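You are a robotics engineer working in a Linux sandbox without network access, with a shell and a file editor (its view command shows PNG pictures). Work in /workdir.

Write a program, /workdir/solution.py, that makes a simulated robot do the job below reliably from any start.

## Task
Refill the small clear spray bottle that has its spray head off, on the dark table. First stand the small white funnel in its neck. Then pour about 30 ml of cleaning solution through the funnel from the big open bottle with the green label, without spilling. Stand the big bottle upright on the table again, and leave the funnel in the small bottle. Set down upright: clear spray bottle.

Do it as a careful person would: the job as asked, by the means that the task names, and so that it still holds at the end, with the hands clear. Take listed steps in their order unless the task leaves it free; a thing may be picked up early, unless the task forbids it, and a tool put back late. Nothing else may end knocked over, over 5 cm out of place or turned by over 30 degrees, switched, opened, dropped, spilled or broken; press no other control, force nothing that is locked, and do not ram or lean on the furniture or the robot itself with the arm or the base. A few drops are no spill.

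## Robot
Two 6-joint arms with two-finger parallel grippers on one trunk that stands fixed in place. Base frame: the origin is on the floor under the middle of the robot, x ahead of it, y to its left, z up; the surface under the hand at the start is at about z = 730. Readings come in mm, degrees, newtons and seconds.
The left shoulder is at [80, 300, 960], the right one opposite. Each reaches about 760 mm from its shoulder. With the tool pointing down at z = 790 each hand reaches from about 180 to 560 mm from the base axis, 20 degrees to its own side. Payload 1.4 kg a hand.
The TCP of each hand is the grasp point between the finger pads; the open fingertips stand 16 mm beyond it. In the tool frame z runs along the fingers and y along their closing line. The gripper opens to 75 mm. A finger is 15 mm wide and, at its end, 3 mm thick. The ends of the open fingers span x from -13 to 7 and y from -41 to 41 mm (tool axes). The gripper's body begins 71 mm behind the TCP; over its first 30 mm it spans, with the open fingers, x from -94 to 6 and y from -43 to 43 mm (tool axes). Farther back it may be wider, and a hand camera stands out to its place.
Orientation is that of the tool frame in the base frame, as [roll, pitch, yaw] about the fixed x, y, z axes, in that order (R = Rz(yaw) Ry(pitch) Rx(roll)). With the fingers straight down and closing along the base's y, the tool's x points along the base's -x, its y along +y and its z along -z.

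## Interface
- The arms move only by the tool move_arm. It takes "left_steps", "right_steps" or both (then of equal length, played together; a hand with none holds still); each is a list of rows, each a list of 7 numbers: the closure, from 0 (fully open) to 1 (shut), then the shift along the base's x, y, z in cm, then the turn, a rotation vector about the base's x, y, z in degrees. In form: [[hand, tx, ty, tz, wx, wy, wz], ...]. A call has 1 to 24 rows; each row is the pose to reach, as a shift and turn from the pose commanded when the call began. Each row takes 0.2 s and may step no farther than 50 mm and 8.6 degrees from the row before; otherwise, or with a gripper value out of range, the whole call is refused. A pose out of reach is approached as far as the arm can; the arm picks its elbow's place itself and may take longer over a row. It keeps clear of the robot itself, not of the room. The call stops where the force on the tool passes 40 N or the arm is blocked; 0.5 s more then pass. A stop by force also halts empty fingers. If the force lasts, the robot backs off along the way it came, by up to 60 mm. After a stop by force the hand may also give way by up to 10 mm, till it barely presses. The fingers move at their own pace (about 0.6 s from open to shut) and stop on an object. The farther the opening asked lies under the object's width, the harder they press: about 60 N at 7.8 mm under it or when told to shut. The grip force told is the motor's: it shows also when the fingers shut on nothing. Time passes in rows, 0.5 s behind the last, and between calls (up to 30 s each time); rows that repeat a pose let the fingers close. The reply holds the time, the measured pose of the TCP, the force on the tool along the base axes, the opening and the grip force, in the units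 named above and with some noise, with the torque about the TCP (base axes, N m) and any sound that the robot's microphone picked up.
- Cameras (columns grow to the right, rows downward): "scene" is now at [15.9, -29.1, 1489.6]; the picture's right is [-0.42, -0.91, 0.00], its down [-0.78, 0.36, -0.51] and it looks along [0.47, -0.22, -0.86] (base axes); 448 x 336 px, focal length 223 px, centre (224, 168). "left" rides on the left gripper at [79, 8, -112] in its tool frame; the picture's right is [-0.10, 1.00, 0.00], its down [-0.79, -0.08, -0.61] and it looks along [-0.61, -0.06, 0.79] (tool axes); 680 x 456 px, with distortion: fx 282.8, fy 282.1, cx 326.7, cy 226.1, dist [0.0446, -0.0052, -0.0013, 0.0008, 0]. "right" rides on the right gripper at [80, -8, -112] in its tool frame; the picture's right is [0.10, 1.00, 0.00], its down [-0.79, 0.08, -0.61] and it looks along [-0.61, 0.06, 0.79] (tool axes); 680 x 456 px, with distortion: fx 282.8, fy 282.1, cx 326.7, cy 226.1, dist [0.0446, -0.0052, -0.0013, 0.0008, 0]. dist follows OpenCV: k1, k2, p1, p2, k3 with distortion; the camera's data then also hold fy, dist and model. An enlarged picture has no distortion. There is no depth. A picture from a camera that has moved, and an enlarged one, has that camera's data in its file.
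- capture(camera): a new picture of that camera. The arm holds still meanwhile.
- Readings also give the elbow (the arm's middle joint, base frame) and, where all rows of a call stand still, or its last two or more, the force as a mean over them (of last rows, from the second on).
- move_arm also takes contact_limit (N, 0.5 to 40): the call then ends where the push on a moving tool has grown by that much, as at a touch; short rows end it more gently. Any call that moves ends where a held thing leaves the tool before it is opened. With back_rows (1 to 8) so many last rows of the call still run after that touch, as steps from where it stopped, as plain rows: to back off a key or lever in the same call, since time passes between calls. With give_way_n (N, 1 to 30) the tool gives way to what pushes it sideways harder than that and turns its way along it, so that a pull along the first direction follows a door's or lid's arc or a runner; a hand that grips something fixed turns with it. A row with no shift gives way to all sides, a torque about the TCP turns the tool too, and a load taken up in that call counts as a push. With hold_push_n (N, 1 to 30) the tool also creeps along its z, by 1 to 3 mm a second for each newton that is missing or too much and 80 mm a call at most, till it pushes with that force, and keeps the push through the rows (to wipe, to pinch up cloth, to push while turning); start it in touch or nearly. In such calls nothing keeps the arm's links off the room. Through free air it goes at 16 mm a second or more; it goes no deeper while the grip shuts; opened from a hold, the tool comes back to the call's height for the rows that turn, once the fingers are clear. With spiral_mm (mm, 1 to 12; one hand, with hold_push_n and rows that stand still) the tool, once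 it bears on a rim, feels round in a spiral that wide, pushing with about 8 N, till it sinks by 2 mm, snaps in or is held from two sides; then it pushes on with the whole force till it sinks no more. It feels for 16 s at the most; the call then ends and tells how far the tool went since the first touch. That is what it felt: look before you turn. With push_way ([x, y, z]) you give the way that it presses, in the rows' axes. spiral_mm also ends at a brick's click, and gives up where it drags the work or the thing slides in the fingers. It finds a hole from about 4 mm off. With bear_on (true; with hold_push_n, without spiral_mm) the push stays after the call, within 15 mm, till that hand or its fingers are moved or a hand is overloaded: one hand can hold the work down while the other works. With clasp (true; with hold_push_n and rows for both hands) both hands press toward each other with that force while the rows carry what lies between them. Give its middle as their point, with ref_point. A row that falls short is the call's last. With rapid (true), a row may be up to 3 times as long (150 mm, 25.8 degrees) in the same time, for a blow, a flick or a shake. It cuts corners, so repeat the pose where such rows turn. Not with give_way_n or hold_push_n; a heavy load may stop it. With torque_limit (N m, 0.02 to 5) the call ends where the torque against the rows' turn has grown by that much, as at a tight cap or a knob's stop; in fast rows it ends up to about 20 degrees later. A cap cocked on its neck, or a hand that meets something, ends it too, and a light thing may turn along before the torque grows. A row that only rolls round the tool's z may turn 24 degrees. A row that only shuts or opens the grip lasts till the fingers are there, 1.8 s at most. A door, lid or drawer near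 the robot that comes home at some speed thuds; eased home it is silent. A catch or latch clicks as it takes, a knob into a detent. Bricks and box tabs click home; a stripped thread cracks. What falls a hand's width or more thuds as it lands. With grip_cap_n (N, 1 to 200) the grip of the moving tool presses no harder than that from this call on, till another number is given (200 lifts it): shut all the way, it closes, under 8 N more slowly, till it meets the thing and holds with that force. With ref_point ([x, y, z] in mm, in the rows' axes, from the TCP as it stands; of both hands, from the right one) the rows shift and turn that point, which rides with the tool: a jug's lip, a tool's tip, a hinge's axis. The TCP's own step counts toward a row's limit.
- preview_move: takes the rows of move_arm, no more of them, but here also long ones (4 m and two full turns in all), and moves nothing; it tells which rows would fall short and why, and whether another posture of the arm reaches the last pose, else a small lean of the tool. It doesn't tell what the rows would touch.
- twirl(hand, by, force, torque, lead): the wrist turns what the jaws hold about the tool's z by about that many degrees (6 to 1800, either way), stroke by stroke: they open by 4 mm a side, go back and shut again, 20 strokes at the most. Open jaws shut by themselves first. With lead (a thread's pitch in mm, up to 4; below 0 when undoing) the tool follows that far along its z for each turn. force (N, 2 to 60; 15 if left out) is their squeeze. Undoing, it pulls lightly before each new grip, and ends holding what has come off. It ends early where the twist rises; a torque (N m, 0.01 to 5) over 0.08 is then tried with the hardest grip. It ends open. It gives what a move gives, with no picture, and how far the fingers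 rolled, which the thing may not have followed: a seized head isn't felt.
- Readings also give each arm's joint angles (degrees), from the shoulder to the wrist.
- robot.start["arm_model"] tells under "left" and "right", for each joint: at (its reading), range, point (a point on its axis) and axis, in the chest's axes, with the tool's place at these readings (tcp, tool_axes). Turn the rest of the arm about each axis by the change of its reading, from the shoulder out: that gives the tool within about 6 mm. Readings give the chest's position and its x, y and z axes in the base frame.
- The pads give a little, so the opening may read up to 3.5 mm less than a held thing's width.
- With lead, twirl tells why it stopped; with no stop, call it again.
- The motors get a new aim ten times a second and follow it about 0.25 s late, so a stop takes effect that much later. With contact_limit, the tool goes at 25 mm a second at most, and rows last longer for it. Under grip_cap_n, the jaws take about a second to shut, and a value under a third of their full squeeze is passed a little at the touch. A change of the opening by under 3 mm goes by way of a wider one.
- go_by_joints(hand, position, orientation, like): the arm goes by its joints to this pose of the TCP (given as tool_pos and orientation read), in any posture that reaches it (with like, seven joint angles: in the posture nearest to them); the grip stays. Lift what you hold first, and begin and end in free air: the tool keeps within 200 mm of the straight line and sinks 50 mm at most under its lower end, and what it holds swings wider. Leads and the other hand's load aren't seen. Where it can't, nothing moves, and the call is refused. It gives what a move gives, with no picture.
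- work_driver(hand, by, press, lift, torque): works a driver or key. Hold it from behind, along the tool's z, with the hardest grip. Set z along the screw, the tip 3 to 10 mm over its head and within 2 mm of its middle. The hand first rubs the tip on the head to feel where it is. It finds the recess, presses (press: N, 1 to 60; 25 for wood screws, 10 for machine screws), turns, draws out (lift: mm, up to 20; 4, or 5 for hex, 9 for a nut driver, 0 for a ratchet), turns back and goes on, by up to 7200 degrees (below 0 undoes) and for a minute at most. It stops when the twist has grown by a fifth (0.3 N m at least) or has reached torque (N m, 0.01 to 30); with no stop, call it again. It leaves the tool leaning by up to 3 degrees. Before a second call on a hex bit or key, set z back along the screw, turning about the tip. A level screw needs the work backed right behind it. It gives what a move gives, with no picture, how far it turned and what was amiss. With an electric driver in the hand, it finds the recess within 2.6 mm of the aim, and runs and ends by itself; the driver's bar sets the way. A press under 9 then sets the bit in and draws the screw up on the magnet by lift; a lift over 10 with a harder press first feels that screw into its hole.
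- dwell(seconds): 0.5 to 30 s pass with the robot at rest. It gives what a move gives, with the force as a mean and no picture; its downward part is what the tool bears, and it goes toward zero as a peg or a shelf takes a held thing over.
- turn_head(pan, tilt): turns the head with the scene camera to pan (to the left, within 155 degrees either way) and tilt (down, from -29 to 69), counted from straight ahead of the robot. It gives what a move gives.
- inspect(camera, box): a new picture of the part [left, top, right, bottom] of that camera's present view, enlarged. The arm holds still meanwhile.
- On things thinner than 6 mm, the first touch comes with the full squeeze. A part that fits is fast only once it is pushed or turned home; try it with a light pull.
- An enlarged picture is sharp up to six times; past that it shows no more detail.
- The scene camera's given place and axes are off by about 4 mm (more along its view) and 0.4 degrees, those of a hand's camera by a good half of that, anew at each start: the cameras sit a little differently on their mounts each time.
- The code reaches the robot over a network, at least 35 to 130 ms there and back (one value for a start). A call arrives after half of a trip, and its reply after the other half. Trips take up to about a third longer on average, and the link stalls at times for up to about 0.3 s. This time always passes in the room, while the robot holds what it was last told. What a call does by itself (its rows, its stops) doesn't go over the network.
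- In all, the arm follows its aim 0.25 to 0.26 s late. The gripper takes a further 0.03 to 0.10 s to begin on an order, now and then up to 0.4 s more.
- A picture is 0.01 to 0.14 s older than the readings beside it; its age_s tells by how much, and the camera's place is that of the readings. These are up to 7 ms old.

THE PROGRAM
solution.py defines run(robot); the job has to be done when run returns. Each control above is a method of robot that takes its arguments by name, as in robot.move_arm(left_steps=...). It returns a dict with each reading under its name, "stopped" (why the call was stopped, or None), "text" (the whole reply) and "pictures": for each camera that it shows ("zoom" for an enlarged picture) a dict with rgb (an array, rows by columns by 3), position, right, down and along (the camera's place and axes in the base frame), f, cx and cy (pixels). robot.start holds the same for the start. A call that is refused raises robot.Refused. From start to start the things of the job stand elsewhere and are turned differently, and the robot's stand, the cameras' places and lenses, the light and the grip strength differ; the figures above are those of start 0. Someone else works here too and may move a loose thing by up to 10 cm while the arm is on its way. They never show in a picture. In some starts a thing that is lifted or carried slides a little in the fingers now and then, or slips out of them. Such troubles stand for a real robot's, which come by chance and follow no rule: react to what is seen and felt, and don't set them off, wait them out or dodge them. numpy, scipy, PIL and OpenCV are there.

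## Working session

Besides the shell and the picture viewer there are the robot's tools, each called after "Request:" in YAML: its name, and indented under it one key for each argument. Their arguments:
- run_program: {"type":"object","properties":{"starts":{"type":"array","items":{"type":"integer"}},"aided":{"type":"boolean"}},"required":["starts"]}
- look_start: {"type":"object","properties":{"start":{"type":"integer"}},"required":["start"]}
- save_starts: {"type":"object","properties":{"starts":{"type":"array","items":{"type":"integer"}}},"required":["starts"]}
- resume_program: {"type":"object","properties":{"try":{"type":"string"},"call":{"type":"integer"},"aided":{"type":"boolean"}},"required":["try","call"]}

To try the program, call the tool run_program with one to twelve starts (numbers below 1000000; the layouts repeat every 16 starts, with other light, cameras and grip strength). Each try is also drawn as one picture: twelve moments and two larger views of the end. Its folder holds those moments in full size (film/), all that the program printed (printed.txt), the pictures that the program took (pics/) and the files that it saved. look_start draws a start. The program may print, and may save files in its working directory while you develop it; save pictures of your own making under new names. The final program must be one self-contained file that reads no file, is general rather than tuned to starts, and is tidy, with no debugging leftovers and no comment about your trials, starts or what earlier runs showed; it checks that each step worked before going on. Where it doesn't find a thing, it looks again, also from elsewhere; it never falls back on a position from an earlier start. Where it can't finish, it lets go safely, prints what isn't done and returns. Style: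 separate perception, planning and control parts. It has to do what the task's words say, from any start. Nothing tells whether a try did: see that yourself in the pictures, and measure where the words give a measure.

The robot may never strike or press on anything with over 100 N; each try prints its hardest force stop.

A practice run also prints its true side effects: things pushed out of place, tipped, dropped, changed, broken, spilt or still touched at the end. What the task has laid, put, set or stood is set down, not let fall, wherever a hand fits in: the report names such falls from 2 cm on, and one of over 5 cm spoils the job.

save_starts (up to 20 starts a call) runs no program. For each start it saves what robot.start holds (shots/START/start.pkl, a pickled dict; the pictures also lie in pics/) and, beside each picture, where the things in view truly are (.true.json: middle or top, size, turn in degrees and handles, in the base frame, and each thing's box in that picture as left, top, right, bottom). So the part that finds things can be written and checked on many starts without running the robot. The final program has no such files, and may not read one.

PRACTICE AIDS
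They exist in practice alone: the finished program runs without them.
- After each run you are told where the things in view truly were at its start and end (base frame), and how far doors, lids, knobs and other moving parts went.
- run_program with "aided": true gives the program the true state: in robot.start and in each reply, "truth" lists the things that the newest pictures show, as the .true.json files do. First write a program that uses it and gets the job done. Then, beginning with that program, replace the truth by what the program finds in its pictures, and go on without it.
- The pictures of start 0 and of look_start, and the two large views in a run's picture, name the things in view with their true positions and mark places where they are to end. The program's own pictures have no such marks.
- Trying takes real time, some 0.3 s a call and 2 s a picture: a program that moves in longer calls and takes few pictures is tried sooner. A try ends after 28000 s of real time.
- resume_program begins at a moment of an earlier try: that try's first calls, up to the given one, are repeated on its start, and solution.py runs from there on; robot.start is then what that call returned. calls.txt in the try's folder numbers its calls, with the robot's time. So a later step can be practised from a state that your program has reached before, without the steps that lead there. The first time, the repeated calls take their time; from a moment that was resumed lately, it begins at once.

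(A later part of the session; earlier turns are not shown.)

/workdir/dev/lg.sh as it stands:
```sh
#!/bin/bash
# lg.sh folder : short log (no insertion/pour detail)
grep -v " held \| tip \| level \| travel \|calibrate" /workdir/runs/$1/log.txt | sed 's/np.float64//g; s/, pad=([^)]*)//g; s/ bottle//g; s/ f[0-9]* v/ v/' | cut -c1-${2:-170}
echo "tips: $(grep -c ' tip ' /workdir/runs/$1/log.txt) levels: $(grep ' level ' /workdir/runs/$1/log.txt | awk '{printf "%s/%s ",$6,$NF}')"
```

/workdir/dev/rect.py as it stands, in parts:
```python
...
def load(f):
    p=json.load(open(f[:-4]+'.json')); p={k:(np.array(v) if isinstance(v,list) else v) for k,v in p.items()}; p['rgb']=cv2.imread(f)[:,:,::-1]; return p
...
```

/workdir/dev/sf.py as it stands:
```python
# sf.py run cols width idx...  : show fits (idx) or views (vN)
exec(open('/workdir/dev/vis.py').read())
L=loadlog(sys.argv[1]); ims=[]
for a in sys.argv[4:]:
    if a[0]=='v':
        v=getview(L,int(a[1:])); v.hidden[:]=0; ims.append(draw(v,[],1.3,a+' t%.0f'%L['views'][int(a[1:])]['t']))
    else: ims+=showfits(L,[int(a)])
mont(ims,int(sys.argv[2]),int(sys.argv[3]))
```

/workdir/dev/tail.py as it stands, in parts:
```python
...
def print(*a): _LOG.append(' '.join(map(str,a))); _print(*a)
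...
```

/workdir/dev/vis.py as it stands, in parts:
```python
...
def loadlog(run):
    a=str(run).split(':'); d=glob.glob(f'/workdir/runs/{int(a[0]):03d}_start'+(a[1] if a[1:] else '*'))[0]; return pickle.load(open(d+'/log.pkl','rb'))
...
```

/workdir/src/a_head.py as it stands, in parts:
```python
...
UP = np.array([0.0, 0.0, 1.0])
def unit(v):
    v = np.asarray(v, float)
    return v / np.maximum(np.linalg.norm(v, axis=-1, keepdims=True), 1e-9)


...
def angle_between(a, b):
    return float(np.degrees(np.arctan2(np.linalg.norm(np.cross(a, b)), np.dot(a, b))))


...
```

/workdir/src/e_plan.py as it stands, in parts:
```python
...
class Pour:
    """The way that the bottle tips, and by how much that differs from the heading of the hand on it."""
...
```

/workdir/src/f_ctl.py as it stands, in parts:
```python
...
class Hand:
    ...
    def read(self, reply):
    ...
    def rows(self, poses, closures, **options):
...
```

Request:
run_program:
  starts: [124,117]
  aided: true

```text
start 124: the program ran to its end; ended at 377 s after 274 calls; force stops 0; side effects: none; picture: runs/037_start124/film.png
truly, at the start (base frame, mm): small white funnel middle [358.0, 188.0, 760.0], turned 158.0 degrees; white-topped spray bottle middle [483.0, 66.0, 777.0], turned -79.0 degrees; solution bottle middle [528.0, 299.0, 808.0], turned -23.0 degrees; dark table top [253.0, 595.0, 730.0], turned -135.0 degrees; pink spray button middle [473.0, 146.0, 837.0], slid to -0.0 (shut 0.0, open 5.0); purple spray button middle [508.0, 192.0, 837.0], slid to -0.0 (shut 0.0, open 5.0); pink spray head middle [473.0, 146.0, 805.0], turned -95.0 degrees; purple spray head middle [508.0, 192.0, 805.0], turned 15.0 degrees; white spray button middle [383.0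, 48.0, 740.0], slid to -0.0 (shut 0.0, open 5.0); pink-topped spray bottle middle [473.0, 146.0, 776.0], turned -95.0 degrees; dip tube of the white head middle [410.0, 126.0, 736.0], turned to 0.1 degrees (shut -32.0, open 32.0); purple-topped spray bottle middle [508.0, 192.0, 776.0], turned 15.0 degrees; dip tube of the pink head middle [474.0, 150.0, 756.0], turned to -0.1 degrees (shut -32.0, open 32.0); white spray head middle [393.0, 78.0, 740.0], turned 161.0 degrees; dip tube of the purple head middle [506.0, 189.0, 756.0], turned to -0.1 degrees (shut -32.0, open 32.0)
truly, at the end (base frame, mm): small white funnel middle [273.0, 267.0, 760.0], turned -18.0 degrees; white-topped spray bottle middle [479.0, 65.0, 777.0], turned -76.0 degrees; solution bottle middle [547.0, 300.0, 808.0], turned -17.0 degrees; dark table top [253.0, 595.0, 730.0], turned -135.0 degrees; pink spray button middle [473.0, 146.0, 837.0], slid to -0.0 (shut 0.0, open 5.0); pink spray head middle [473.0, 146.0, 805.0], turned -95.0 degrees; pink-topped spray bottle middle [473.0, 146.0, 776.0], turned -95.0 degrees; purple spray button middle [508.0, 192.0, 837.0], slid to -0.0 (shut 0.0, open 5.0); dip tube of the pink head middle [474.0, 150.0, 756.0], turned to -0.1 degrees (shut -32.0, open 32.0); purple spray head middle [508.0, 192.0, 805.0], turned 15.0 degrees; white spray head middle [393.0, 78.0, 740.0], turned 161.0 degrees; dip tube of the white head middle [410.0, 126.0, 736.0], turned to 0.1 degrees (shut -32.0, open 32.0); purple-topped spray bottle middle [508.0, 192.0, 776.0], turned 15.0 degrees; white spray button middle [383.0, 48.0, 740.0], slid to -0.0 (shut 0.0, open 5.0); dip tube of the purple head middle [506.0, 189.0, 756.0], turned to -0.1 degrees (shut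 -32.0, open 32.0); flip lid of the solution bottle middle [587.0, 474.0, 750.0], turned to -0.0 degrees (shut 0.0, open 150.0)
truly, parts that move: pink spray button slides from 0 (shut) to 5 (open) mm: -0 at the start, -0 to -0 on the way, -0 at the end; purple spray button slides from 0 (shut) to 5 (open) mm: -0 at the start, -0 to -0 on the way, -0 at the end; white spray button slides from 0 (shut) to 5 (open) mm: -0 at the start, -0 to -0 on the way, -0 at the end; dip tube of the white head turns from -32 (shut) to 32 (open) degrees: 0.1 at the start, 0.1 to 0.1 on the way, 0.1 at the end; dip tube of the pink head turns from -32 (shut) to 32 (open) degrees: -0.1 at the start, -0.1 to -0.1 on the way, -0.1 at the end; dip tube of the purple head turns from -32 (shut) to 32 (open) degrees: -0.1 at the start, -0.1 to -0.1 on the way, -0.1 at the end; flip lid of the solution bottle turns from 0 (shut) to 150 (open) degrees: -0 at the start, -0 to -0 on the way, -0 at the end
Trouble: the funnel isn't where it was.
poured 34.17
funnel 49.6
   [255 move_arm] None ['heard: thud']
36.7
   [274 move_arm] stopped in row 10 (right hand): the held thing left the tool; the commanded pose is now the measured one ['stopped in row 10 (right hand): the held thing left the tool; the commanded pose is now the measured one']
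Traceback (most recent call last):
  File "solution.py", line 2070, in run
    try: _run(_Proxy(robot))
         ~~~~^^^^^^^^^^^^^^^
  File "solution.py", line 1974, in run
    hand.go(hand.pose.shifted(150*UP),60)
    ~~~~~~~^^^^^^^^^^^^^^^^^^^^^^^^^^^^^^
  File "solution.py", line 2024, in g
    r=f(self,*a,**k); after(self,r,*a,**k); return r
  File "solution.py", line 1423, in go
    self.follow(path[1:], speed, learn)
    ~~~~~~~~~~~^^^^^^^^^^^^^^^^^^^^^^^^
  File "solution.py", line 1416, in follow
    self.play(np.array([np.interp(marks, run, column) for column in path.T]).T, learn)
    ~~~~~~~~~^^^^^^^^^^^^^^^^^^^^^^^^^^^^^^^^^^^^^^^^^^^^^^^^^^^^^^^^^^^^^^^^^^^^^^^^^
  File "solution.py", line 1394, in play
    self.send(self.arm.poses(commands[1:]))
    ~~~~~~~~~^^^^^^^^^^^^^^^^^^^^^^^^^^^^^^
  File "solution.py", line 1363, in send
    raise Trouble(f"the {self.side} arm was stopped ({reply['stopped']})")
<run_path>.Trouble: the right arm was stopped (stopped in row 10 (right hand): the held thing left the tool; the commanded pose is now the measured one)

real 1378 cpu 131

start 117: the program ran to its end; ended at 334 s after 230 calls; force stops 0; side effects: none; picture: runs/037_start117/film.png
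truly, at the start (base frame, mm): small white funnel middle [404.0, -175.0, 760.0], turned 34.0 degrees; white-topped spray bottle middle [468.0, -337.0, 777.0], turned -92.0 degrees; solution bottle middle [686.0, -351.0, 808.0], turned 37.0 degrees; dark table top [600.0, 192.0, 730.0], turned -180.0 degrees; pink spray button middle [452.0, -281.0, 837.0], slid to -0.0 (shut 0.0, open 5.0); pink spray head middle [452.0, -281.0, 805.0], turned -140.0 degrees; white spray button middle [319.0, -286.0, 740.0], slid to -0.0 (shut 0.0, open 5.0); purple spray button middle [509.0, -273.0, 837.0], slid to -0.0 (shut 0.0, open 5.0); white spray head middle [347.0, -272.0, 740.0], turned 116.0 degrees; purple spray head middle [509.0, -273.0, 805.0], turned -30.0 degrees; pink-topped spray bottle middle [452.0, -281.0, 776.0], turned -140.0 degrees; dip tube of the white head middle [393.0, -251.0, 736.0], turned to 0.1 degrees (shut -32.0, open 32.0); dip tube of the pink head middle [455.0, -279.0, 756.0], turned to -0.1 degrees (shut -32.0, open 32.0); purple-topped spray bottle middle [509.0, -273.0, 776.0], turned -30.0 degrees; dip tube of the purple head middle [505.0, -274.0, 756.0], turned to -0.1 degrees (shut -32.0, open 32.0); blue spray button middle [470.0, 550.0, 837.0], slid to -0.0 (shut 0.0, open 5.0)
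truly, at the end (base frame, mm): small white funnel middle [250.0, -291.0, 745.0], turned 157.0 degrees; white-topped spray bottle middle [468.0, -337.0, 777.0], turned -92.0 degrees; solution bottle middle [687.0, -352.0, 808.0], turned 36.0 degrees; dark table top [600.0, 192.0, 730.0], turned -180.0 degrees; pink spray button middle [452.0, -281.0, 837.0], slid to -0.0 (shut 0.0, open 5.0); pink spray head middle [452.0, -281.0, 805.0], turned -140.0 degrees; white spray button middle [324.0, -280.0, 740.0], slid to -0.0 (shut 0.0, open 5.0); white spray head middle [354.0, -270.0, 740.0], turned 109.0 degrees; purple spray button middle [509.0, -273.0, 837.0], slid to -0.0 (shut 0.0, open 5.0); purple spray head middle [509.0, -273.0, 805.0], turned -30.0 degrees; pink-topped spray bottle middle [452.0, -281.0, 776.0], turned -140.0 degrees; dip tube of the white head middle [403.0, -255.0, 736.0], turned to 0.1 degrees (shut -32.0, open 32.0); dip tube of the pink head middle [455.0, -279.0, 756.0], turned to -0.1 degrees (shut -32.0, open 32.0); purple-topped spray bottle middle [509.0, -273.0, 776.0], turned -30.0 degrees; blue spray button middle [470.0, 550.0, 837.0], slid to -0.0 (shut 0.0, open 5.0); dip tube of the purple head middle [505.0, -274.0, 756.0], turned to -0.1 degrees (shut -32.0, open 32.0)
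truly, parts that move: pink spray button slides from 0 (shut) to 5 (open) mm: -0 at the start, -0 to -0 on the way, -0 at the end; white spray button slides from 0 (shut) to 5 (open) mm: -0 at the start, -0 to -0 on the way, -0 at the end; purple spray button slides from 0 (shut) to 5 (open) mm: -0 at the start, -0 to -0 on the way, -0 at the end; dip tube of the white head turns from -32 (shut) to 32 (open) degrees: 0.1 at the start, 0.1 to 0.1 on the way, 0.1 at the end; dip tube of the pink head turns from -32 (shut) to 32 (open) degrees: -0.1 at the start, -0.1 to -0.1 on the way, -0.1 at the end; dip tube of the purple head turns from -32 (shut) to 32 (open) degrees: -0.1 at the start, -0.1 to -0.1 on the way, -0.1 at the end; blue spray button slides from 0 (shut) to 5 (open) mm: -0 at the start, -0 to -0 on the way, -0 at the end; flip lid of the solution bottle turns from 0 (shut) to 150 (open) degrees: -0 at the start, -0 to -0 on the way, -0 at the end
poured 34.17
funnel 49.0
   [228 move_arm] None ['heard: thud']
Traceback (most recent call last):
  File "solution.py", line 2070, in run
    try: _run(_Proxy(robot))
         ~~~~^^^^^^^^^^^^^^^
  File "solution.py", line 1971, in run
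    pick,hand=best([Grip(y,p,50,(-3,0,0)) for p in (40,46,52) for y in YAWS],((70,40),(50,0),(0,0),(0,120)))
              ~~~~^^^^^^^^^^^^^^^^^^^^^^^^^^^^^^^^^^^^^^^^^^^^^^^^^^^^^^^^^^^^^^^^^^^^^^^^^^^^^^^^^^^^^^^^^^
  File "solution.py", line 1965, in best
    return max(out,key=lambda b:b[0].score)
ValueError: max() iterable argument is empty

real 1186 cpu 112
```

```bash
cd /workdir; for s in 124 117; do echo == $s; dev/lg.sh 037_start$s 150 | grep -v "sight.*funnel \[\|^  File\|^    \|Traceback"; done; tail -8 runs/037_start124/calls.txt | cut -c1-100; grep " held \| travel" runs/037_start124/log.txt | tail -9 | cut -c1-200
```

```text
== 124
  7.3 #11 v2 survey [('solution', [531.0, 306.0]), ('spray', [484.0, 72.0]), ('capped', [510.0, 199.0]), ('capped', [475.0, 153.0]), ('funnel', [359.0
  7.3 #11 v2 plan ['left', '27 Grip(yaw=(-15), pitch=70, height=57.0)', '26 -15']
Trouble: the funnel isn't where it was.
 39.2 #28 v8 survey [('solution', [531.0, 306.0]), ('spray', [484.0, 72.0]), ('funnel', [454.0, 271.0]), ('capped', [510.0, 199.0]), ('capped', [475.0
 39.2 #28 v8 plan ['left', '-1 Grip(yaw=(-131.02212587731708), pitch=55, height=57.0)', '26 30']
145.5 #95 v35 survey [('solution', [531.0, 306.0]), ('capped', [510.0, 199.0]), ('spray with the funnel', [484.0, 71.0]), ('capped', [475.0, 153.0])]
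145.5 #95 v35 plan ['left', '21 Grip(yaw=(0), pitch=25, height=78)', '23 Pour(yaw=(15), skew=28)', '31 (Pose(p=array([ 349.5, -148.6,  902.9]), R=arra
180.2 #99 v37 sight left solution [522.7 305.2 716.7] [ 3.2 -1.7] s1.00 m0.72 B[528, 299, 808] t0
184.2 #101 v38 sight left solution [526.5 302.5 718.1] [ 2.6 -1.5] s0.61 m0.54 B[528, 299, 808] t0
186.3 #103 v39 sight left solution [531.7 299.9 718.4] [ 2.2 -1.3] s0.77 m0.56 B[528, 299, 808] t0
188.5 #105 v40 sight left solution [531.7 298.9 719.8] [ 1.8 -1.2] s0.82 m0.53 B[528, 299, 808] t0
190.6 #107 v41 sight left solution [531.4 298.3 719.7] [ 1.9 -1.3] s0.61 m0.70 B[528, 299, 808] t0
216.4 #124 v48 rim [485.6  66.1 855.9] [ 1. -2.] F[484, 65, 828] t4 centre-rim [-83.3 -23.9  32.3]
288.7 #224 v110    go err [12.4 -0.3 17.1] [ 0.3 -3.9 -0.1]
293.8 #227 v110    go err [ -3.9   1.  -10. ] [0.1 2.1 0. ]
305.8 #238 v112 survey [('solution', [549.0, 307.0]), ('capped', [510.0, 199.0]), ('capped', [475.0, 153.0]), ('spray with the funnel', [484.0, 71.0])
poured 34.17
323.4 #241 v113    go err [-7.4  3.6 -6.5] [ 0.8  1.9 -0.1]
325.4 #243 v114    go err [-5.9  2.6 -6. ] [0.9 1.7 0.1]
funnel 49.6
343.5 #254 v118    go err [ 4.9 -0.9  5. ] [-0.3 -1.5  0.1]
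   [255 move_arm] None ['heard: thud']
360.2 #262 v120 sight right spray [478.7  82.7 746. ] [ 0.  -3.2] s1.00 m0.47 S[483, 65, 777] t0
362.9 #264 v121 sight right spray [477.3  81.2 745. ] [ 1.6 -2.4] s1.00 m0.61 S[483, 65, 777] t0
365.2 #266 v122 sight right spray [478.3  77.2 743.6] [ 0.4 -3.2] s1.00 m0.56 S[483, 65, 777] t0
366.9 #269 v124 sight right spray [478.7  76.7 745.2] [-0.9 -3.8] s1.00 m0.34 S[483, 65, 777] t0
370.2 #271 v125 sight right spray [478.5  76.7 742.9] [ 0.6 -3.5] s1.00 m0.48 S[483, 65, 777] t0
36.7

tips: 19 levels: 0.0/t68 0.0/t68 0.0/t69 0.0/t70 0.0/t71 0.0/t72 0.0/t73 0.0/t74 0.0/t75 0.0/t76 0.0/t77 0.0/t78 0.0/t79 4.25/t80 6.75/t81 13.25/t82 19.75/t82 25.25/t82 28.25/t74 28.25/t78 28.25/t78 28.25/t79 28.25/t80 28.25/t80 28.25/t81 28.75/t82 30.5/t82 34.5/t83 37.0/t75 
== 117
  6.2 #13 v2 survey [('capped', [507.0, -271.0]), ('spray', [465.0, -334.0]), ('capped', [450.0, -279.0]), ('funnel', [402.0, -173.0]), ('solution', [
  6.2 #13 v2 plan ['right', '25 Grip(yaw=(15), pitch=80, height=57.0)', '21 -105']
 87.4 #71 v24 survey [('capped', [450.0, -279.0]), ('capped', [507.0, -271.0]), ('spray with the funnel', [465.0, -335.0]), ('solution', [684.0, -350.
 87.4 #71 v24 plan ['right', '19 Grip(yaw=(-45), pitch=25, height=78)', '23 Pour(yaw=(15), skew=28)', '19 (Pose(p=array([ 229.7, -109. ,  985.8]), R=a
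129.4 #75 v26 sight right solution [ 687.9 -351.6  730.7] [ 0.6 -0.9] s1.00 m0.64 B[686, -351, 808] t0
133.8 #77 v27 sight right solution [ 689.3 -354.4  730.8] [-1.1  0.6] s0.64 m0.52 B[686, -351, 808] t0
136.2 #79 v28 sight right solution [ 688.4 -349.8  731.1] [-0.8 -0.2] s0.78 m0.63 B[686, -351, 808] t0
138.6 #81 v29 sight right solution [ 687.7 -352.6  732.1] [-0.2 -0.6] s0.86 m0.71 B[686, -351, 808] t0
140.8 #83 v30 sight right solution [ 688.2 -353.   731.9] [-0.9  0.1] s0.68 m0.89 B[686, -351, 808] t0
146.8 #87 v31    go err [ -2.8   0.4 -13.5] [0.1 1.3 0.1]
174.7 #104 v39 rim [ 470.2 -336.2  858.3] [0.  0.3] F[468, -337, 828] t2 centre-rim [-84.9 -23.6  29.5]
241.1 #190 v93 move origin 23 (array([0., 0., 0.]), 0)
280.3 #214 v97 survey [('capped', [450.0, -279.0]), ('capped', [507.0, -271.0]), ('solution', [685.0, -351.0]), ('spray with the funnel', [464.0, -334
poured 34.17
funnel 49.0
   [228 move_arm] None ['heard: thud']
ValueError: max() iterable argument is empty

tips: 14 levels: 0.0/t72 0.0/t72 0.0/t63 0.0/t69 0.0/t70 0.0/t71 0.0/t72 0.0/t73 0.0/t74 0.0/t75 0.0/t76 0.0/t77 0.0/t78 0.0/t72 0.0/t76 0.0/t77 0.0/t78 0.0/t79 8.75/t80 11.75/t81 15.5/t81 21.5/t82 27.25/t82 33.0/t83 37.0/t74 
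267 366.9 s move_arm
268 367.0 s inspect
269 367.6 s inspect
270 370.2 s move_arm
271 370.3 s inspect
272 373.1 s move_arm
273 374.9 s move_arm
274 377.4 s move_arm
284.9 #222 f381 v110 held [-16.   -0.5  -1.4] [-52.6   0.6 -22.8] s0.38 m0.86 open 61.5 43.5 | at [535.1 297.2 838. ] t2.4 B[523, 300, 834] t4
298.1 #228 f381 v110 travel left [ 226.9  293.5 1086. ] lag [-0.2  1.5 -0.1  0.4 -0.7 -0.3]
304.8 #230 f381 v110 travel right [ 225.9 -294.8 1088.6] lag [ 0.2  0.5 -0.   0.1  0.1 -0.1]
320.5 #239 f409 v112 travel left [448.6  91.8 928.5] lag [-0.2  0.3  0.7  1.3 -0.2 -0. ]
349.5 #257 f463 v118 travel left [ 224.8  295.1 1089.9] lag [-0.  -0.1  0.1 -0.1 -0.  -0. ]
352.4 #258 f463 v118 travel right [ 293.7 -296.5 1127.9] lag [-0.2 -0.1 -0.1  0.4  0.3  0.1]
360.2 #261 f464 v119 travel right [434.3  41.2 862.8] lag [-0.2 -0.4  0.4  0.2 -0.5 -0.4]
   [274 move_arm] stopped in row 10 (right hand): the held thing left the tool; the commanded pose is now the measured one ['stopped in row 10 (right hand): the held thing left the tool; the commanded
<run_path>.Trouble: the right arm was stopped (stopped in row 10 (right hand): the held thing left the tool; the commanded pose is now the measured one)
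```

```bash
cd /workdir; awk '$1>268 && $1<306' runs/037_start124/log.txt | cut -c1-200; grep " held " runs/037_start124/log.txt | awk '$1>190' | awk 'NR%3==1' | cut -c1-190; cat dev/tr.py dev/rows.py
```

```text
271.1 #217 f377 v108 held [-14.6   0.   -3.4] [-53.8   0.3 -19.8] s0.39 m0.85 open 61.7 45.1 | at [449.7 -19.8 912.5] t64.0 B[433, -21, 911] t60
281.1 #219 f377 v108 travel left [481.9 308.5 948.4] lag [-0.3  0.4 -0.5  0.1 -0.2 -0.2]
281.1 #220 f379 v109 held [-16.   -0.5  -1.6] [-52.5   0.5 -23. ] s0.38 m0.86 open 61.5 42.6 | at [487.3 307.9 963.3] t1.5 B[475, 309, 959] t5
284.9 #222 f381 v110 held [-16.   -0.5  -1.4] [-52.6   0.6 -22.8] s0.38 m0.86 open 61.5 43.5 | at [535.1 297.2 838. ] t2.4 B[523, 300, 834] t4
288.7 #224 f381 v110    go err [12.4 -0.3 17.1] [ 0.3 -3.9 -0.1]
293.8 #227 f381 v110    go err [ -3.9   1.  -10. ] [0.1 2.1 0. ]
298.1 #228 f381 v110 travel left [ 226.9  293.5 1086. ] lag [-0.2  1.5 -0.1  0.4 -0.7 -0.3]
304.8 #230 f381 v110 travel right [ 225.9 -294.8 1088.6] lag [ 0.2  0.5 -0.   0.1  0.1 -0.1]
305.8 #238 f409 v112 survey [('solution bottle', [549.0, 307.0]), ('capped bottle', [510.0, 199.0]), ('capped bottle', [475.0, 153.0]), ('spray bottle with the funnel', [484.0, 71.0])]
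194.5 #110 f284 v42 held [-3.2 -0.5  0.1] [-52.8  -1.  -22.2] s0.37 m0.83 open 62.2 49.6 | at [535.  295.7 797.8] t4.3 B[528, 298, 808] t0
211.4 #120 f303 v46 held [-14.6  -0.6  -3.6] [-52.7   0.3 -22.5] s0.39 m0.87 open 61.7 45.4 | at [450.1 -20.9 910.9] t61.3 B[434, -22, 908] t60
219.8 #131 f323 v53 held [-14.6   0.3  -3. ] [-53.8   0.5 -19.7] s0.39 m0.93 open 61.7 44.6 | at [400.9  43.9 884.9] t73.1 B[384, 40, 886] t68
224.3 #140 f329 v59 held [-14.6   0.4  -3.2] [-53.9   0.7 -19.5] s0.39 m0.91 open 61.7 45.4 | at [402.9  44.1 884. ] t76.3 B[386, 41, 885] t71
228.5 #149 f335 v65 held [-14.6   0.4  -3.1] [-53.8   0.6 -19.6] s0.40 m0.86 open 61.7 45.6 | at [403.   44.4 885. ] t79.3 B[386, 41, 887] t74
233.1 #158 f341 v71 held [-14.6   0.4  -3.3] [-53.8   0.7 -19.6] s0.40 m0.85 open 61.7 45.0 | at [403.3  45.2 886.9] t82.3 B[386, 42, 889] t77
237.5 #167 f347 v77 held [-14.6   0.4  -3.3] [-53.8   0.6 -19.6] s0.40 m0.84 open 61.7 45.1 | at [403.3  44.8 889.8] t85.1 B[387, 41, 892] t80
241.6 #176 f353 v83 held [-14.6   0.3  -3.2] [-53.8   0.6 -19.6] s0.40 m0.84 open 61.7 44.9 | at [403.3  44.7 891.4] t87.5 B[387, 41, 894] t82
250.2 #186 f359 v89 held [-14.6   0.3  -3.1] [-53.8   0.5 -19.8] s0.40 m0.87 open 61.7 45.0 | at [403.8  42.5 886.5] t82.5 B[387, 39, 889] t78
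254.2 #195 f365 v95 held [-14.6   0.3  -3.3] [-53.8   0.6 -19.8] s0.39 m0.87 open 61.7 45.1 | at [404.5  43.2 888.8] t84.7 B[388, 40, 891] t80
258.1 #204 f371 v101 held [-14.6   0.3  -3.1] [-53.8   0.5 -19.7] s0.40 m0.87 open 61.7 44.8 | at [403.6  42.8 890.9] t86.9 B[387, 39, 894] t82
271.1 #217 f377 v108 held [-14.6   0.   -3.4] [-53.8   0.3 -19.8] s0.39 m0.85 open 61.7 45.1 | at [449.7 -19.8 912.5] t64.0 B[433, -21, 911] t60
   [274 move_arm] stopped in row 10 (right hand): the held thing left the tool; the commanded pose is now the measured one ['stopped in row 10 (right hand): the held thing left the tool; the
# tr.py run:start call0 call1 : truth of F,S,B over calls
exec(open('/workdir/dev/vis.py').read())
L=loadlog(sys.argv[1]); N={'small white funnel':'F','white-topped spray bottle':'S','solution bottle':'B'}
for i,(n,k,r) in enumerate(L['calls']):
    if int(sys.argv[2])<=i<=int(sys.argv[3]) and n=='inspect':
        print(i+1,k['camera'],' '.join('%s%s t%d'%(N[t['name']],[int(x) for x in t['centre']],t['tilt']) for t in r.get('truth',[]) if t['name'] in N))
exec(open('/workdir/dev/vis.py').read())
L=loadlog(sys.argv[1]); side=sys.argv[2]; a,b=int(sys.argv[3]),int(sys.argv[4])
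A=Arm(L['start'],side); st=L['start']
def P(r): return Pose(np.array(r[side+'_tool_pos']),Rotation.from_euler('xyz',r[side+'_orientation'],degrees=True).as_matrix())
aim=P(st); q=np.array(st[side+'_joint angles'])[JOINTS]; qc=q
for i,(n,k,r) in enumerate(L['calls'],1):
    if n=='move_arm' and side+'_steps' in k:
        row=k[side+'_steps'][-1]; aim=Pose(aim.p+10*np.array(row[1:4]),turn(row[4:])@aim.R)
        q1=A.solve([P(r)],np.array(r[side+'_joint angles'])[JOINTS])[0][0]; qc1=A.solve([aim],q1)[0][0]
        if a<=i<=b:
            np.set_printoptions(formatter={'float':lambda x:'%5.2f'%x})
            print(i,len(k[side+'_steps']),'dcmd',qc1-qc,'dq',q1-q,'e',q1-qc1,'p',P(r).p,r[side+'_wrist_force'])
        q,qc=q1,qc1
```

```bash
cd /workdir; python3 dev/rows.py 37:124 left 108 116; python3 dev/rows.py 37:124 left 216 229; python3 dev/tr.py 37:124 108 122;  python3 dev/tr.py 37:124 215 232
```

```text
108 2 dcmd [ 0.00  0.00  0.00 -0.00  0.00 -0.00] dq [ 0.11  0.24 -0.03 -0.51  0.10  0.01] e [ 0.04 -0.35  0.57 -0.20  0.37 -0.11] p [532.80 295.70 794.90] [-1.3, 0.2, 1.9]
109 6 dcmd [ 0.00 -0.00 -0.00  0.00  0.00  0.00] dq [-0.09 -0.05 -0.23  0.38 -0.07 -0.09] e [-0.05 -0.40  0.34  0.18  0.30 -0.20] p [533.50 296.30 795.20] [-2.3, 0.0, 1.2]
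111 6 dcmd [-0.00 -7.35 -0.13  2.56  0.65 -0.39] dq [-0.09 -5.15  0.13  5.32  0.11 -0.00] e [-0.15  1.79  0.59  2.94 -0.25  0.19] p [532.80 297.40 817.20] [1.6, -0.6, -6.7]
112 6 dcmd [ 0.21 -13.03  1.53 11.40  0.10  0.00] dq [ 0.19 -13.10  1.30 11.50  0.09  0.00] e [-0.17  1.72  0.37  3.04 -0.26  0.19] p [521.40 296.30 872.90] [2.2, 0.9, -7.1]
113 7 dcmd [ 0.18 -18.57  1.21 16.83  0.17 -0.00] dq [ 0.09 -18.93  2.11 16.72  0.18  0.04] e [-0.26  1.36  1.27  2.93 -0.25  0.24] p [484.10 296.80 942.00] [0.7, -0.2, -5.4]
115 17 dcmd [15.03 19.82 -48.78 52.52 -9.65 18.98] dq [15.24 18.90 -48.77 51.50 -8.42 18.21] e [-0.05  0.43  1.27  1.91  0.97 -0.53] p [512.30 132.80 994.70] [0.8, -0.1, -2.4]
116 17 dcmd [15.08 23.97 -22.64 22.32 -9.41 18.38] dq [15.01 23.96 -23.88 21.58 -8.66 18.30] e [-0.12  0.43  0.02  1.17  1.72 -0.60] p [445.50 -16.30 918.60] [1.3, 0.7, -0.8]
216 9 dcmd [ 4.36 16.12 -24.81  5.87  3.00  3.00] dq [ 4.29 14.62 -23.91  5.77  2.79  2.97] e [-0.22 -0.02  1.34  0.40  0.86 -0.68] p [435.90 -21.90 907.60] [-3.8, 4.0, -2.7]
218 17 dcmd [-17.85 -26.77 25.09 -24.10  6.78 -19.90] dq [-17.49 -25.18 24.25 -22.14  6.27 -19.40] e [ 0.14  1.57  0.51  2.35  0.35 -0.18] p [510.10 139.00 992.80] [7.5, -2.6, 0.0]
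219 17 dcmd [-16.90 -18.02 47.64 -52.20  6.40 -18.87] dq [-17.23 -19.13 47.41 -50.84  5.70 -18.63] e [-0.19  0.46  0.28  3.72 -0.36  0.05] p [481.90 308.50 948.40] [2.4, 0.2, 0.4]
221 15 dcmd [ 2.60 32.78 -3.70 -29.59  2.97 -0.68] dq [ 2.40 32.38 -2.67 -29.26  2.60 -0.45] e [-0.39  0.05  1.31  4.05 -0.73  0.29] p [529.50 298.10 823.20] [-3.6, 1.6, -0.1]
223 5 dcmd [ 0.05  7.07  0.95 -7.41  0.08 -0.13] dq [ 0.05  6.70 -0.00 -8.01  0.17 -0.17] e [-0.39 -0.33  0.35  3.45 -0.64  0.25] p [531.80 298.30 798.40] [-1.0, 0.6, 1.5]
224 7 dcmd [ 0.11  2.90 -1.18 -2.03  0.12 -0.00] dq [ 0.28  2.56 -0.88 -4.52  0.40 -0.30] e [-0.21 -0.67  0.64  0.96 -0.36 -0.05] p [540.80 297.20 798.70] [-3.1, 1.3, 3.3]
225 2 dcmd [-0.00  1.14  0.19  1.49 -0.00 -0.00] dq [-0.08  0.67 -0.06 -1.20 -0.09  0.05] e [-0.29 -1.14  0.39 -1.73 -0.45  0.00] p [542.00 297.50 798.00] [-3.3, 0.8, 7.2]
226 5 dcmd [ 0.00 -0.00 -0.00  0.00  0.00  0.00] dq [-0.03  0.61 -0.21  1.41 -0.01  0.01] e [-0.32 -0.54  0.18 -0.32 -0.46  0.01] p [538.40 297.80 789.10] [-1.5, 0.2, 2.7]
227 9 dcmd [ 0.33 -11.78 15.74 -3.35  0.28  0.46] dq [ 0.23 -10.60 15.12 -2.41  0.24  0.08] e [-0.43  0.65 -0.45  0.62 -0.50 -0.37] p [474.50 297.90 804.10] [2.4, 0.3, -3.5]
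228 17 dcmd [ 0.97 -61.64 -46.59 146.06 -1.73  3.43] dq [ 0.95 -62.15 -45.81 145.06 -1.52  3.24] e [-0.44  0.14  0.33 -0.39 -0.29 -0.56] p [226.90 293.50 1086.00] [-1.4, 2.4, -4.6]
110 left F[484, 65, 828] t4 S[483, 65, 777] t0 B[528, 298, 808] t0
114 left F[484, 65, 828] t4 S[483, 65, 777] t0 B[478, 298, 952] t1
117 left F[484, 65, 828] t4 S[483, 65, 777] t0 B[443, -16, 922] t60
118 left F[484, 65, 828] t4 S[483, 65, 777] t0 B[443, -16, 922] t60
120 left F[484, 65, 828] t4 S[483, 65, 777] t0 B[434, -22, 908] t60
121 left F[484, 65, 828] t4 S[483, 65, 777] t0 B[434, -22, 908] t60
217 left F[484, 65, 828] t4 S[483, 65, 777] t0 B[433, -21, 911] t60
220 left F[484, 65, 828] t4 S[483, 65, 777] t0 B[475, 309, 959] t5
222 left F[484, 65, 828] t4 S[483, 65, 777] t0 B[523, 300, 834] t4
232 scene F[484, 65, 828] t4 S[483, 65, 777] t0 B[547, 300, 808] t0
233 scene F[484, 65, 828] t4 S[483, 65, 777] t0 B[547, 300, 808] t0
```

```bash
cd /workdir; grep " held " runs/037_start124/log.txt | awk '$1>190' | head -6 | cut -c1-190;  python3 - <<'E'
exec(open('/workdir/dev/vis.py').read())
L=loadlog('37:124')
for i in range(281,304):
    f=L['fits'][i]
    if f['shape']=='solution bottle': print(i,f['view'],f['a'],f['foot'].round(1),np.degrees(f['axis']).round(1),round(f['seen'],2),round(f['match'],2))
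E
python3 dev/sf.py 37:124 3 640 282 284 285 286 287 302
```

```text
194.5 #110 f284 v42 held [-3.2 -0.5  0.1] [-52.8  -1.  -22.2] s0.37 m0.83 open 62.2 49.6 | at [535.  295.7 797.8] t4.3 B[528, 298, 808] t0
200.3 #114 f292 v43 held [-14.5  -0.5  -4.2] [-52.4   0.3 -23.2] s0.74 m0.54 open 61.7 45.2 | at [486.8 296.  956.6] t2.7 B[478, 298, 952] t1
209.1 #117 f294 v44 held [-14.5  -0.5  -4.2] [-52.6   0.3 -22.7] s0.39 m0.83 open 61.7 45.1 | at [459.  -14.3 924.4] t61.3 B[443, -16, 922] t60
211.4 #120 f303 v46 held [-14.6  -0.6  -3.6] [-52.7   0.3 -22.5] s0.39 m0.87 open 61.7 45.4 | at [450.1 -20.9 910.9] t61.3 B[434, -22, 908] t60
216.4 #124 f312 v48 held [-14.7  -0.3  -1.4] [-53.5   0.6 -20.4] s0.39 m0.88 open 61.7 44.6 | at [402.1  42.2 888.1] t72.0 B[385, 40, 890] t68
218.5 #128 f321 v51 held [-14.5   0.3  -3.1] [-53.8   0.4 -19.8] s0.39 m0.93 open 61.7 45.4 | at [399.1  43.8 882.6] t72.5 B[383, 41, 883] t68
281 40 (5.0, 4.0, 4.0) [531.3 298.3 719.7] [ 1.9 -1.3 57.2] 0.61 0.7
282 41 (4, 6, 2.5) [530.4 298.5 720. ] [ 3.4 -2.  57.2] 0.37 0.78
283 41 (4, 6, 8.0) [530.  298.6 720.3] [ 3.7 -2.1 57.1] 0.37 0.83
284 42 (4, 6, 2.5) [481.1 298.1 866.6] [ 4.5 -1.7 57.1] 0.39 0.64
285 42 (4, 6, 8.0) [481.2 298.  866.6] [ 4.3 -1.7 57.1] 0.38 0.62
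286 42 (6, 8, 8.0) [537.6 297.  899.5] [-43.1   3.   37.7] 0.31 0.49
287 42 (6, 8, 8.0) [516.7 303.6 876.9] [-22.2  -5.5  52.6] 0.39 0.57
288 42 (6, 8, 8.0) [483.4 297.3 878.9] [ 2.6 -0.9 57.2] 0.39 0.79
289 42 (6, 8, 8.0) [480.4 298.2 866.4] [ 5.5 -1.9 57. ] 0.42 0.54
290 42 (6, 8, 8.0) [465.8 295.2 867. ] [23.1  1.8 52.4] 0.66 0.22
291 42 (6, 8, 8.0) [433.5 297.2 893.5] [45.  -3.5 35.3] 0.74 0.09
292 43 (4, 6, 2.5) [393.  -31.3 887.1] [48.7 12.5 27.5] 0.39 0.83
293 43 (4, 6, 8.0) [393.  -31.3 887. ] [48.6 12.5 27.6] 0.39 0.8
301 45 (4, 6, 2.5) [383.7 -36.6 873.5] [48.9 11.6 27.5] 0.38 0.83
302 45 (4, 6, 8.0) [382.2 -34.9 875.7] [50.  10.8 25.9] 0.39 0.75
```

View /workdir/dev/m.png

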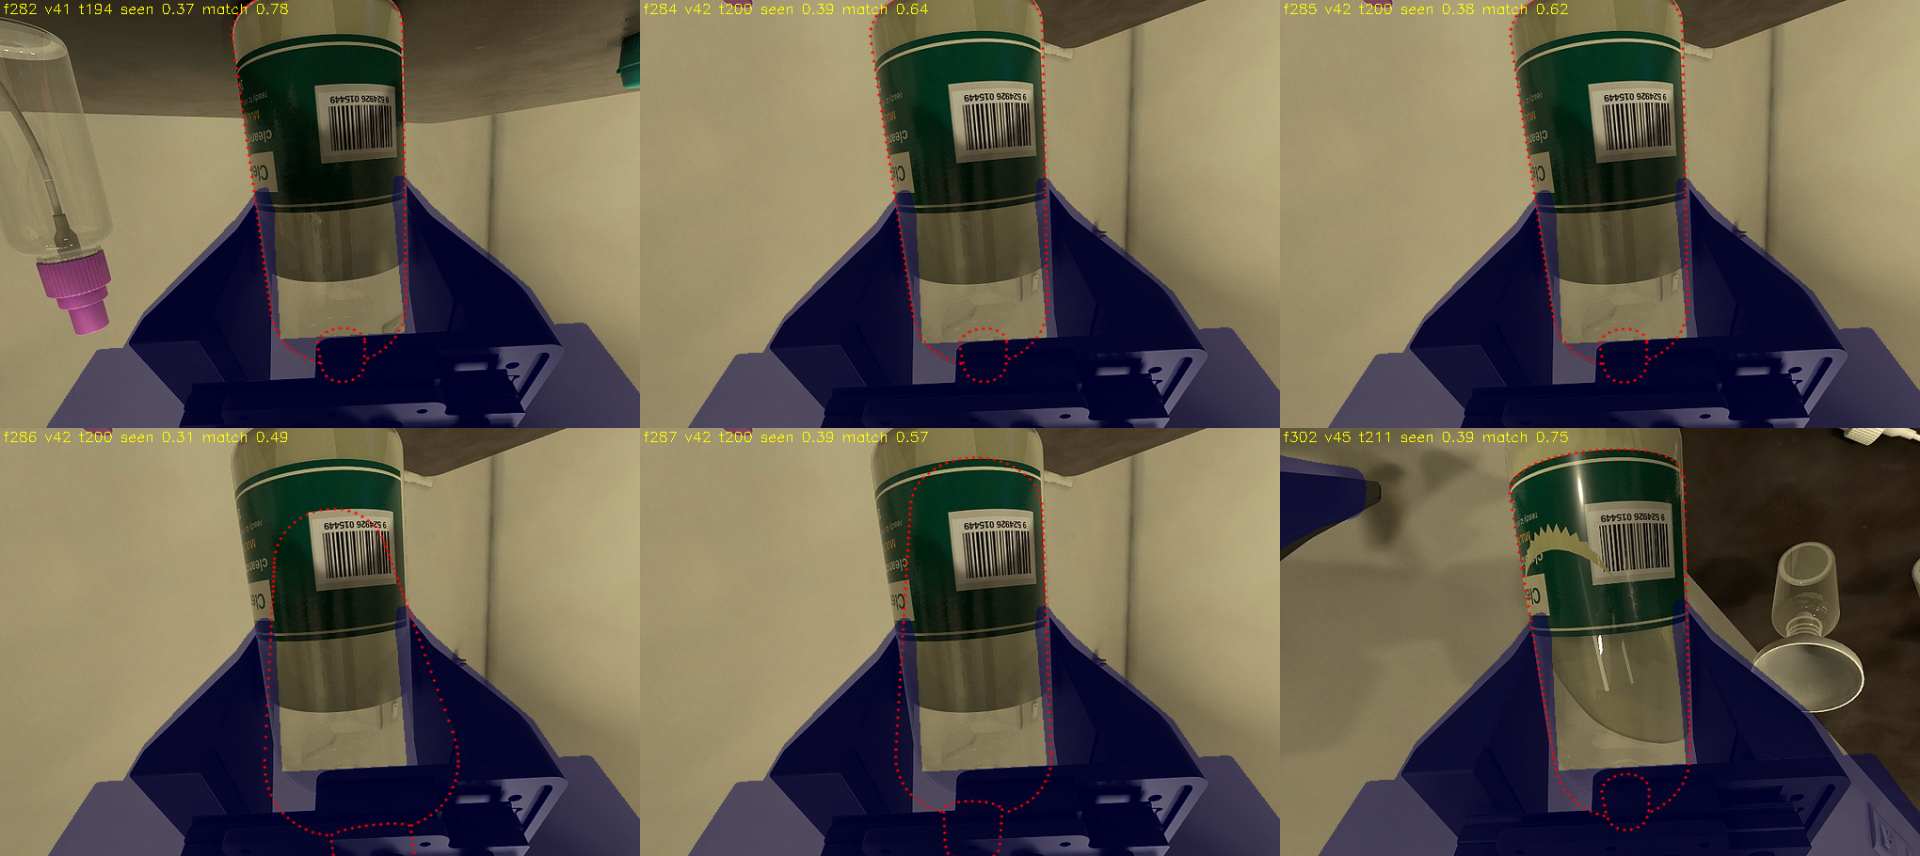

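```bash
cd /workdir; cat > dev/t45.py <<'E'
exec(open('/workdir/dev/vis.py').read())
for d in sorted(glob.glob('/workdir/runs/0[234]*_start*')):
    n=int(os.path.basename(d)[:3])
    if n<int(sys.argv[1]) or n in(29,30,31,32) or not os.path.exists(d+'/log.pkl'): continue
    L=pickle.load(open(d+'/log.pkl','rb')); rows=[]
    for f in L['fits']:
        B=f['truth'].get('solution bottle'); F=f['truth'].get('small white funnel')
        if f['shape']=='solution bottle' and B and F and B['tilt']>76 and f['a'][-1]==2.5:
            way=unit(f['axis']*[1,1,0]); t=np.radians(B['tilt']); ax=way*np.sin(t)+UP*np.cos(t); dn=way*np.cos(t)-UP*np.sin(t)
            lip=np.array(B['centre'])+78*ax+10.4*dn-(np.array(F['centre'])+30*UP)
            rows.append((lip@way,lip@np.cross(UP,way),lip[2],angle_between(f['axis'],UP)-B['tilt']))
    if rows:
        r=np.array(rows); hold=[l for l in open(d+'/log.txt') if 'Pour(' in l][-1]
        import re
        print(os.path.basename(d),len(r),'along %.0f..%.0f  side %.0f..%.0f  height %.0f..%.0f  tilt err %.1f'%(r[:,0].min(),r[:,0].max(),r[:,1].min(),r[:,1].max(),r[:,2].min(),r[:,2].max(),r[:,3].mean()),re.findall(r'pitch=(\d+), height=(\d+)',hold),re.findall(r'skew=(-?\d+)',hold))
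print(B)
E
python3 dev/t45.py 27
```

```text
028_start66 16 along -3..-1  side 2..5  height 28..34  tilt err 1.7 [('17', '108')] ['-15']
028_start67 14 along -10..-5  side -3..1  height 29..33  tilt err 1.1 [('25', '78')] ['28']
028_start75 12 along -9..-8  side 1..4  height 29..33  tilt err 0.1 [('25', '110')] ['-45']
028_start76 12 along -8..-5  side -4..-2  height 27..34  tilt err 0.6 [('25', '78')] ['28']
033_start80 9 along -15..-13  side -3..-1  height 26..32  tilt err 1.1 [('25', '78')] ['-28']
033_start84 8 along -9..-8  side 2..4  height 28..31  tilt err 0.7 [('25', '78')] ['-28']
033_start87 8 along -11..-9  side -1..-0  height 28..33  tilt err -0.1 [('25', '78')] ['-15']
033_start90 9 along -6..-0  side 3..6  height 24..30  tilt err 0.9 [('25', '78')] ['-28']
033_start94 9 along -12..-10  side -8..-4  height 26..36  tilt err 3.6 [('25', '78')] ['-28']
033_start95 9 along -13..-11  side -3..-1  height 28..33  tilt err 2.7 [('25', '100')] ['-15']
034_start85 8 along -6..-4  side 0..1  height 24..28  tilt err 0.3 [('25', '78')] ['-28']
034_start94 9 along -14..-12  side -5..-2  height 31..35  tilt err 3.0 [('25', '78')] ['-28']
035_start102 9 along -5..-3  side 1..3  height 28..32  tilt err -2.3 [('33', '74')] ['-15']
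035_start105 8 along -8..-6  side 3..5  height 39..43  tilt err -2.3 [('25', '78')] ['-15']
035_start107 9 along -8..-6  side -3..-0  height 31..35  tilt err -0.2 [('25', '100')] ['-45']
035_start108 8 along -5..-3  side -1..1  height 28..32  tilt err 1.1 [('25', '78')] ['28']
035_start111 9 along -12..-9  side -2..0  height 30..34  tilt err 2.7 [('25', '100')] ['-15']
035_start97 8 along -7..-5  side -0..1  height 28..33  tilt err 2.4 [('25', '100')] ['-15']
035_start98 8 along -1..1  side 0..2  height 30..35  tilt err -1.2 [('18', '88')] ['-28']
035_start99 9 along -8..-7  side -1..1  height 29..35  tilt err 0.0 [('25', '78')] ['28']
036_start116 8 along -8..-5  side 0..3  height 29..34  tilt err 0.3 [('18', '88')] ['-28']
036_start123 8 along -8..-4  side -1..2  height 34..36  tilt err -0.6 [('25', '100')] ['-45']
037_start117 12 along -6..-4  side 1..4  height 27..34  tilt err -1.2 [('25', '78')] ['28']
037_start124 17 along -22..-21  side -1..2  height 36..39  tilt err 5.2 [('25', '78')] ['28']
{'name': 'solution bottle', 'centre': [547.0, 300.0, 808.0], 'size': [64.0, 64.0, 156.0], 'yaw': -17.0, 'tilt': 0, 'foot_top_z': [730.0, 885.0]}
```

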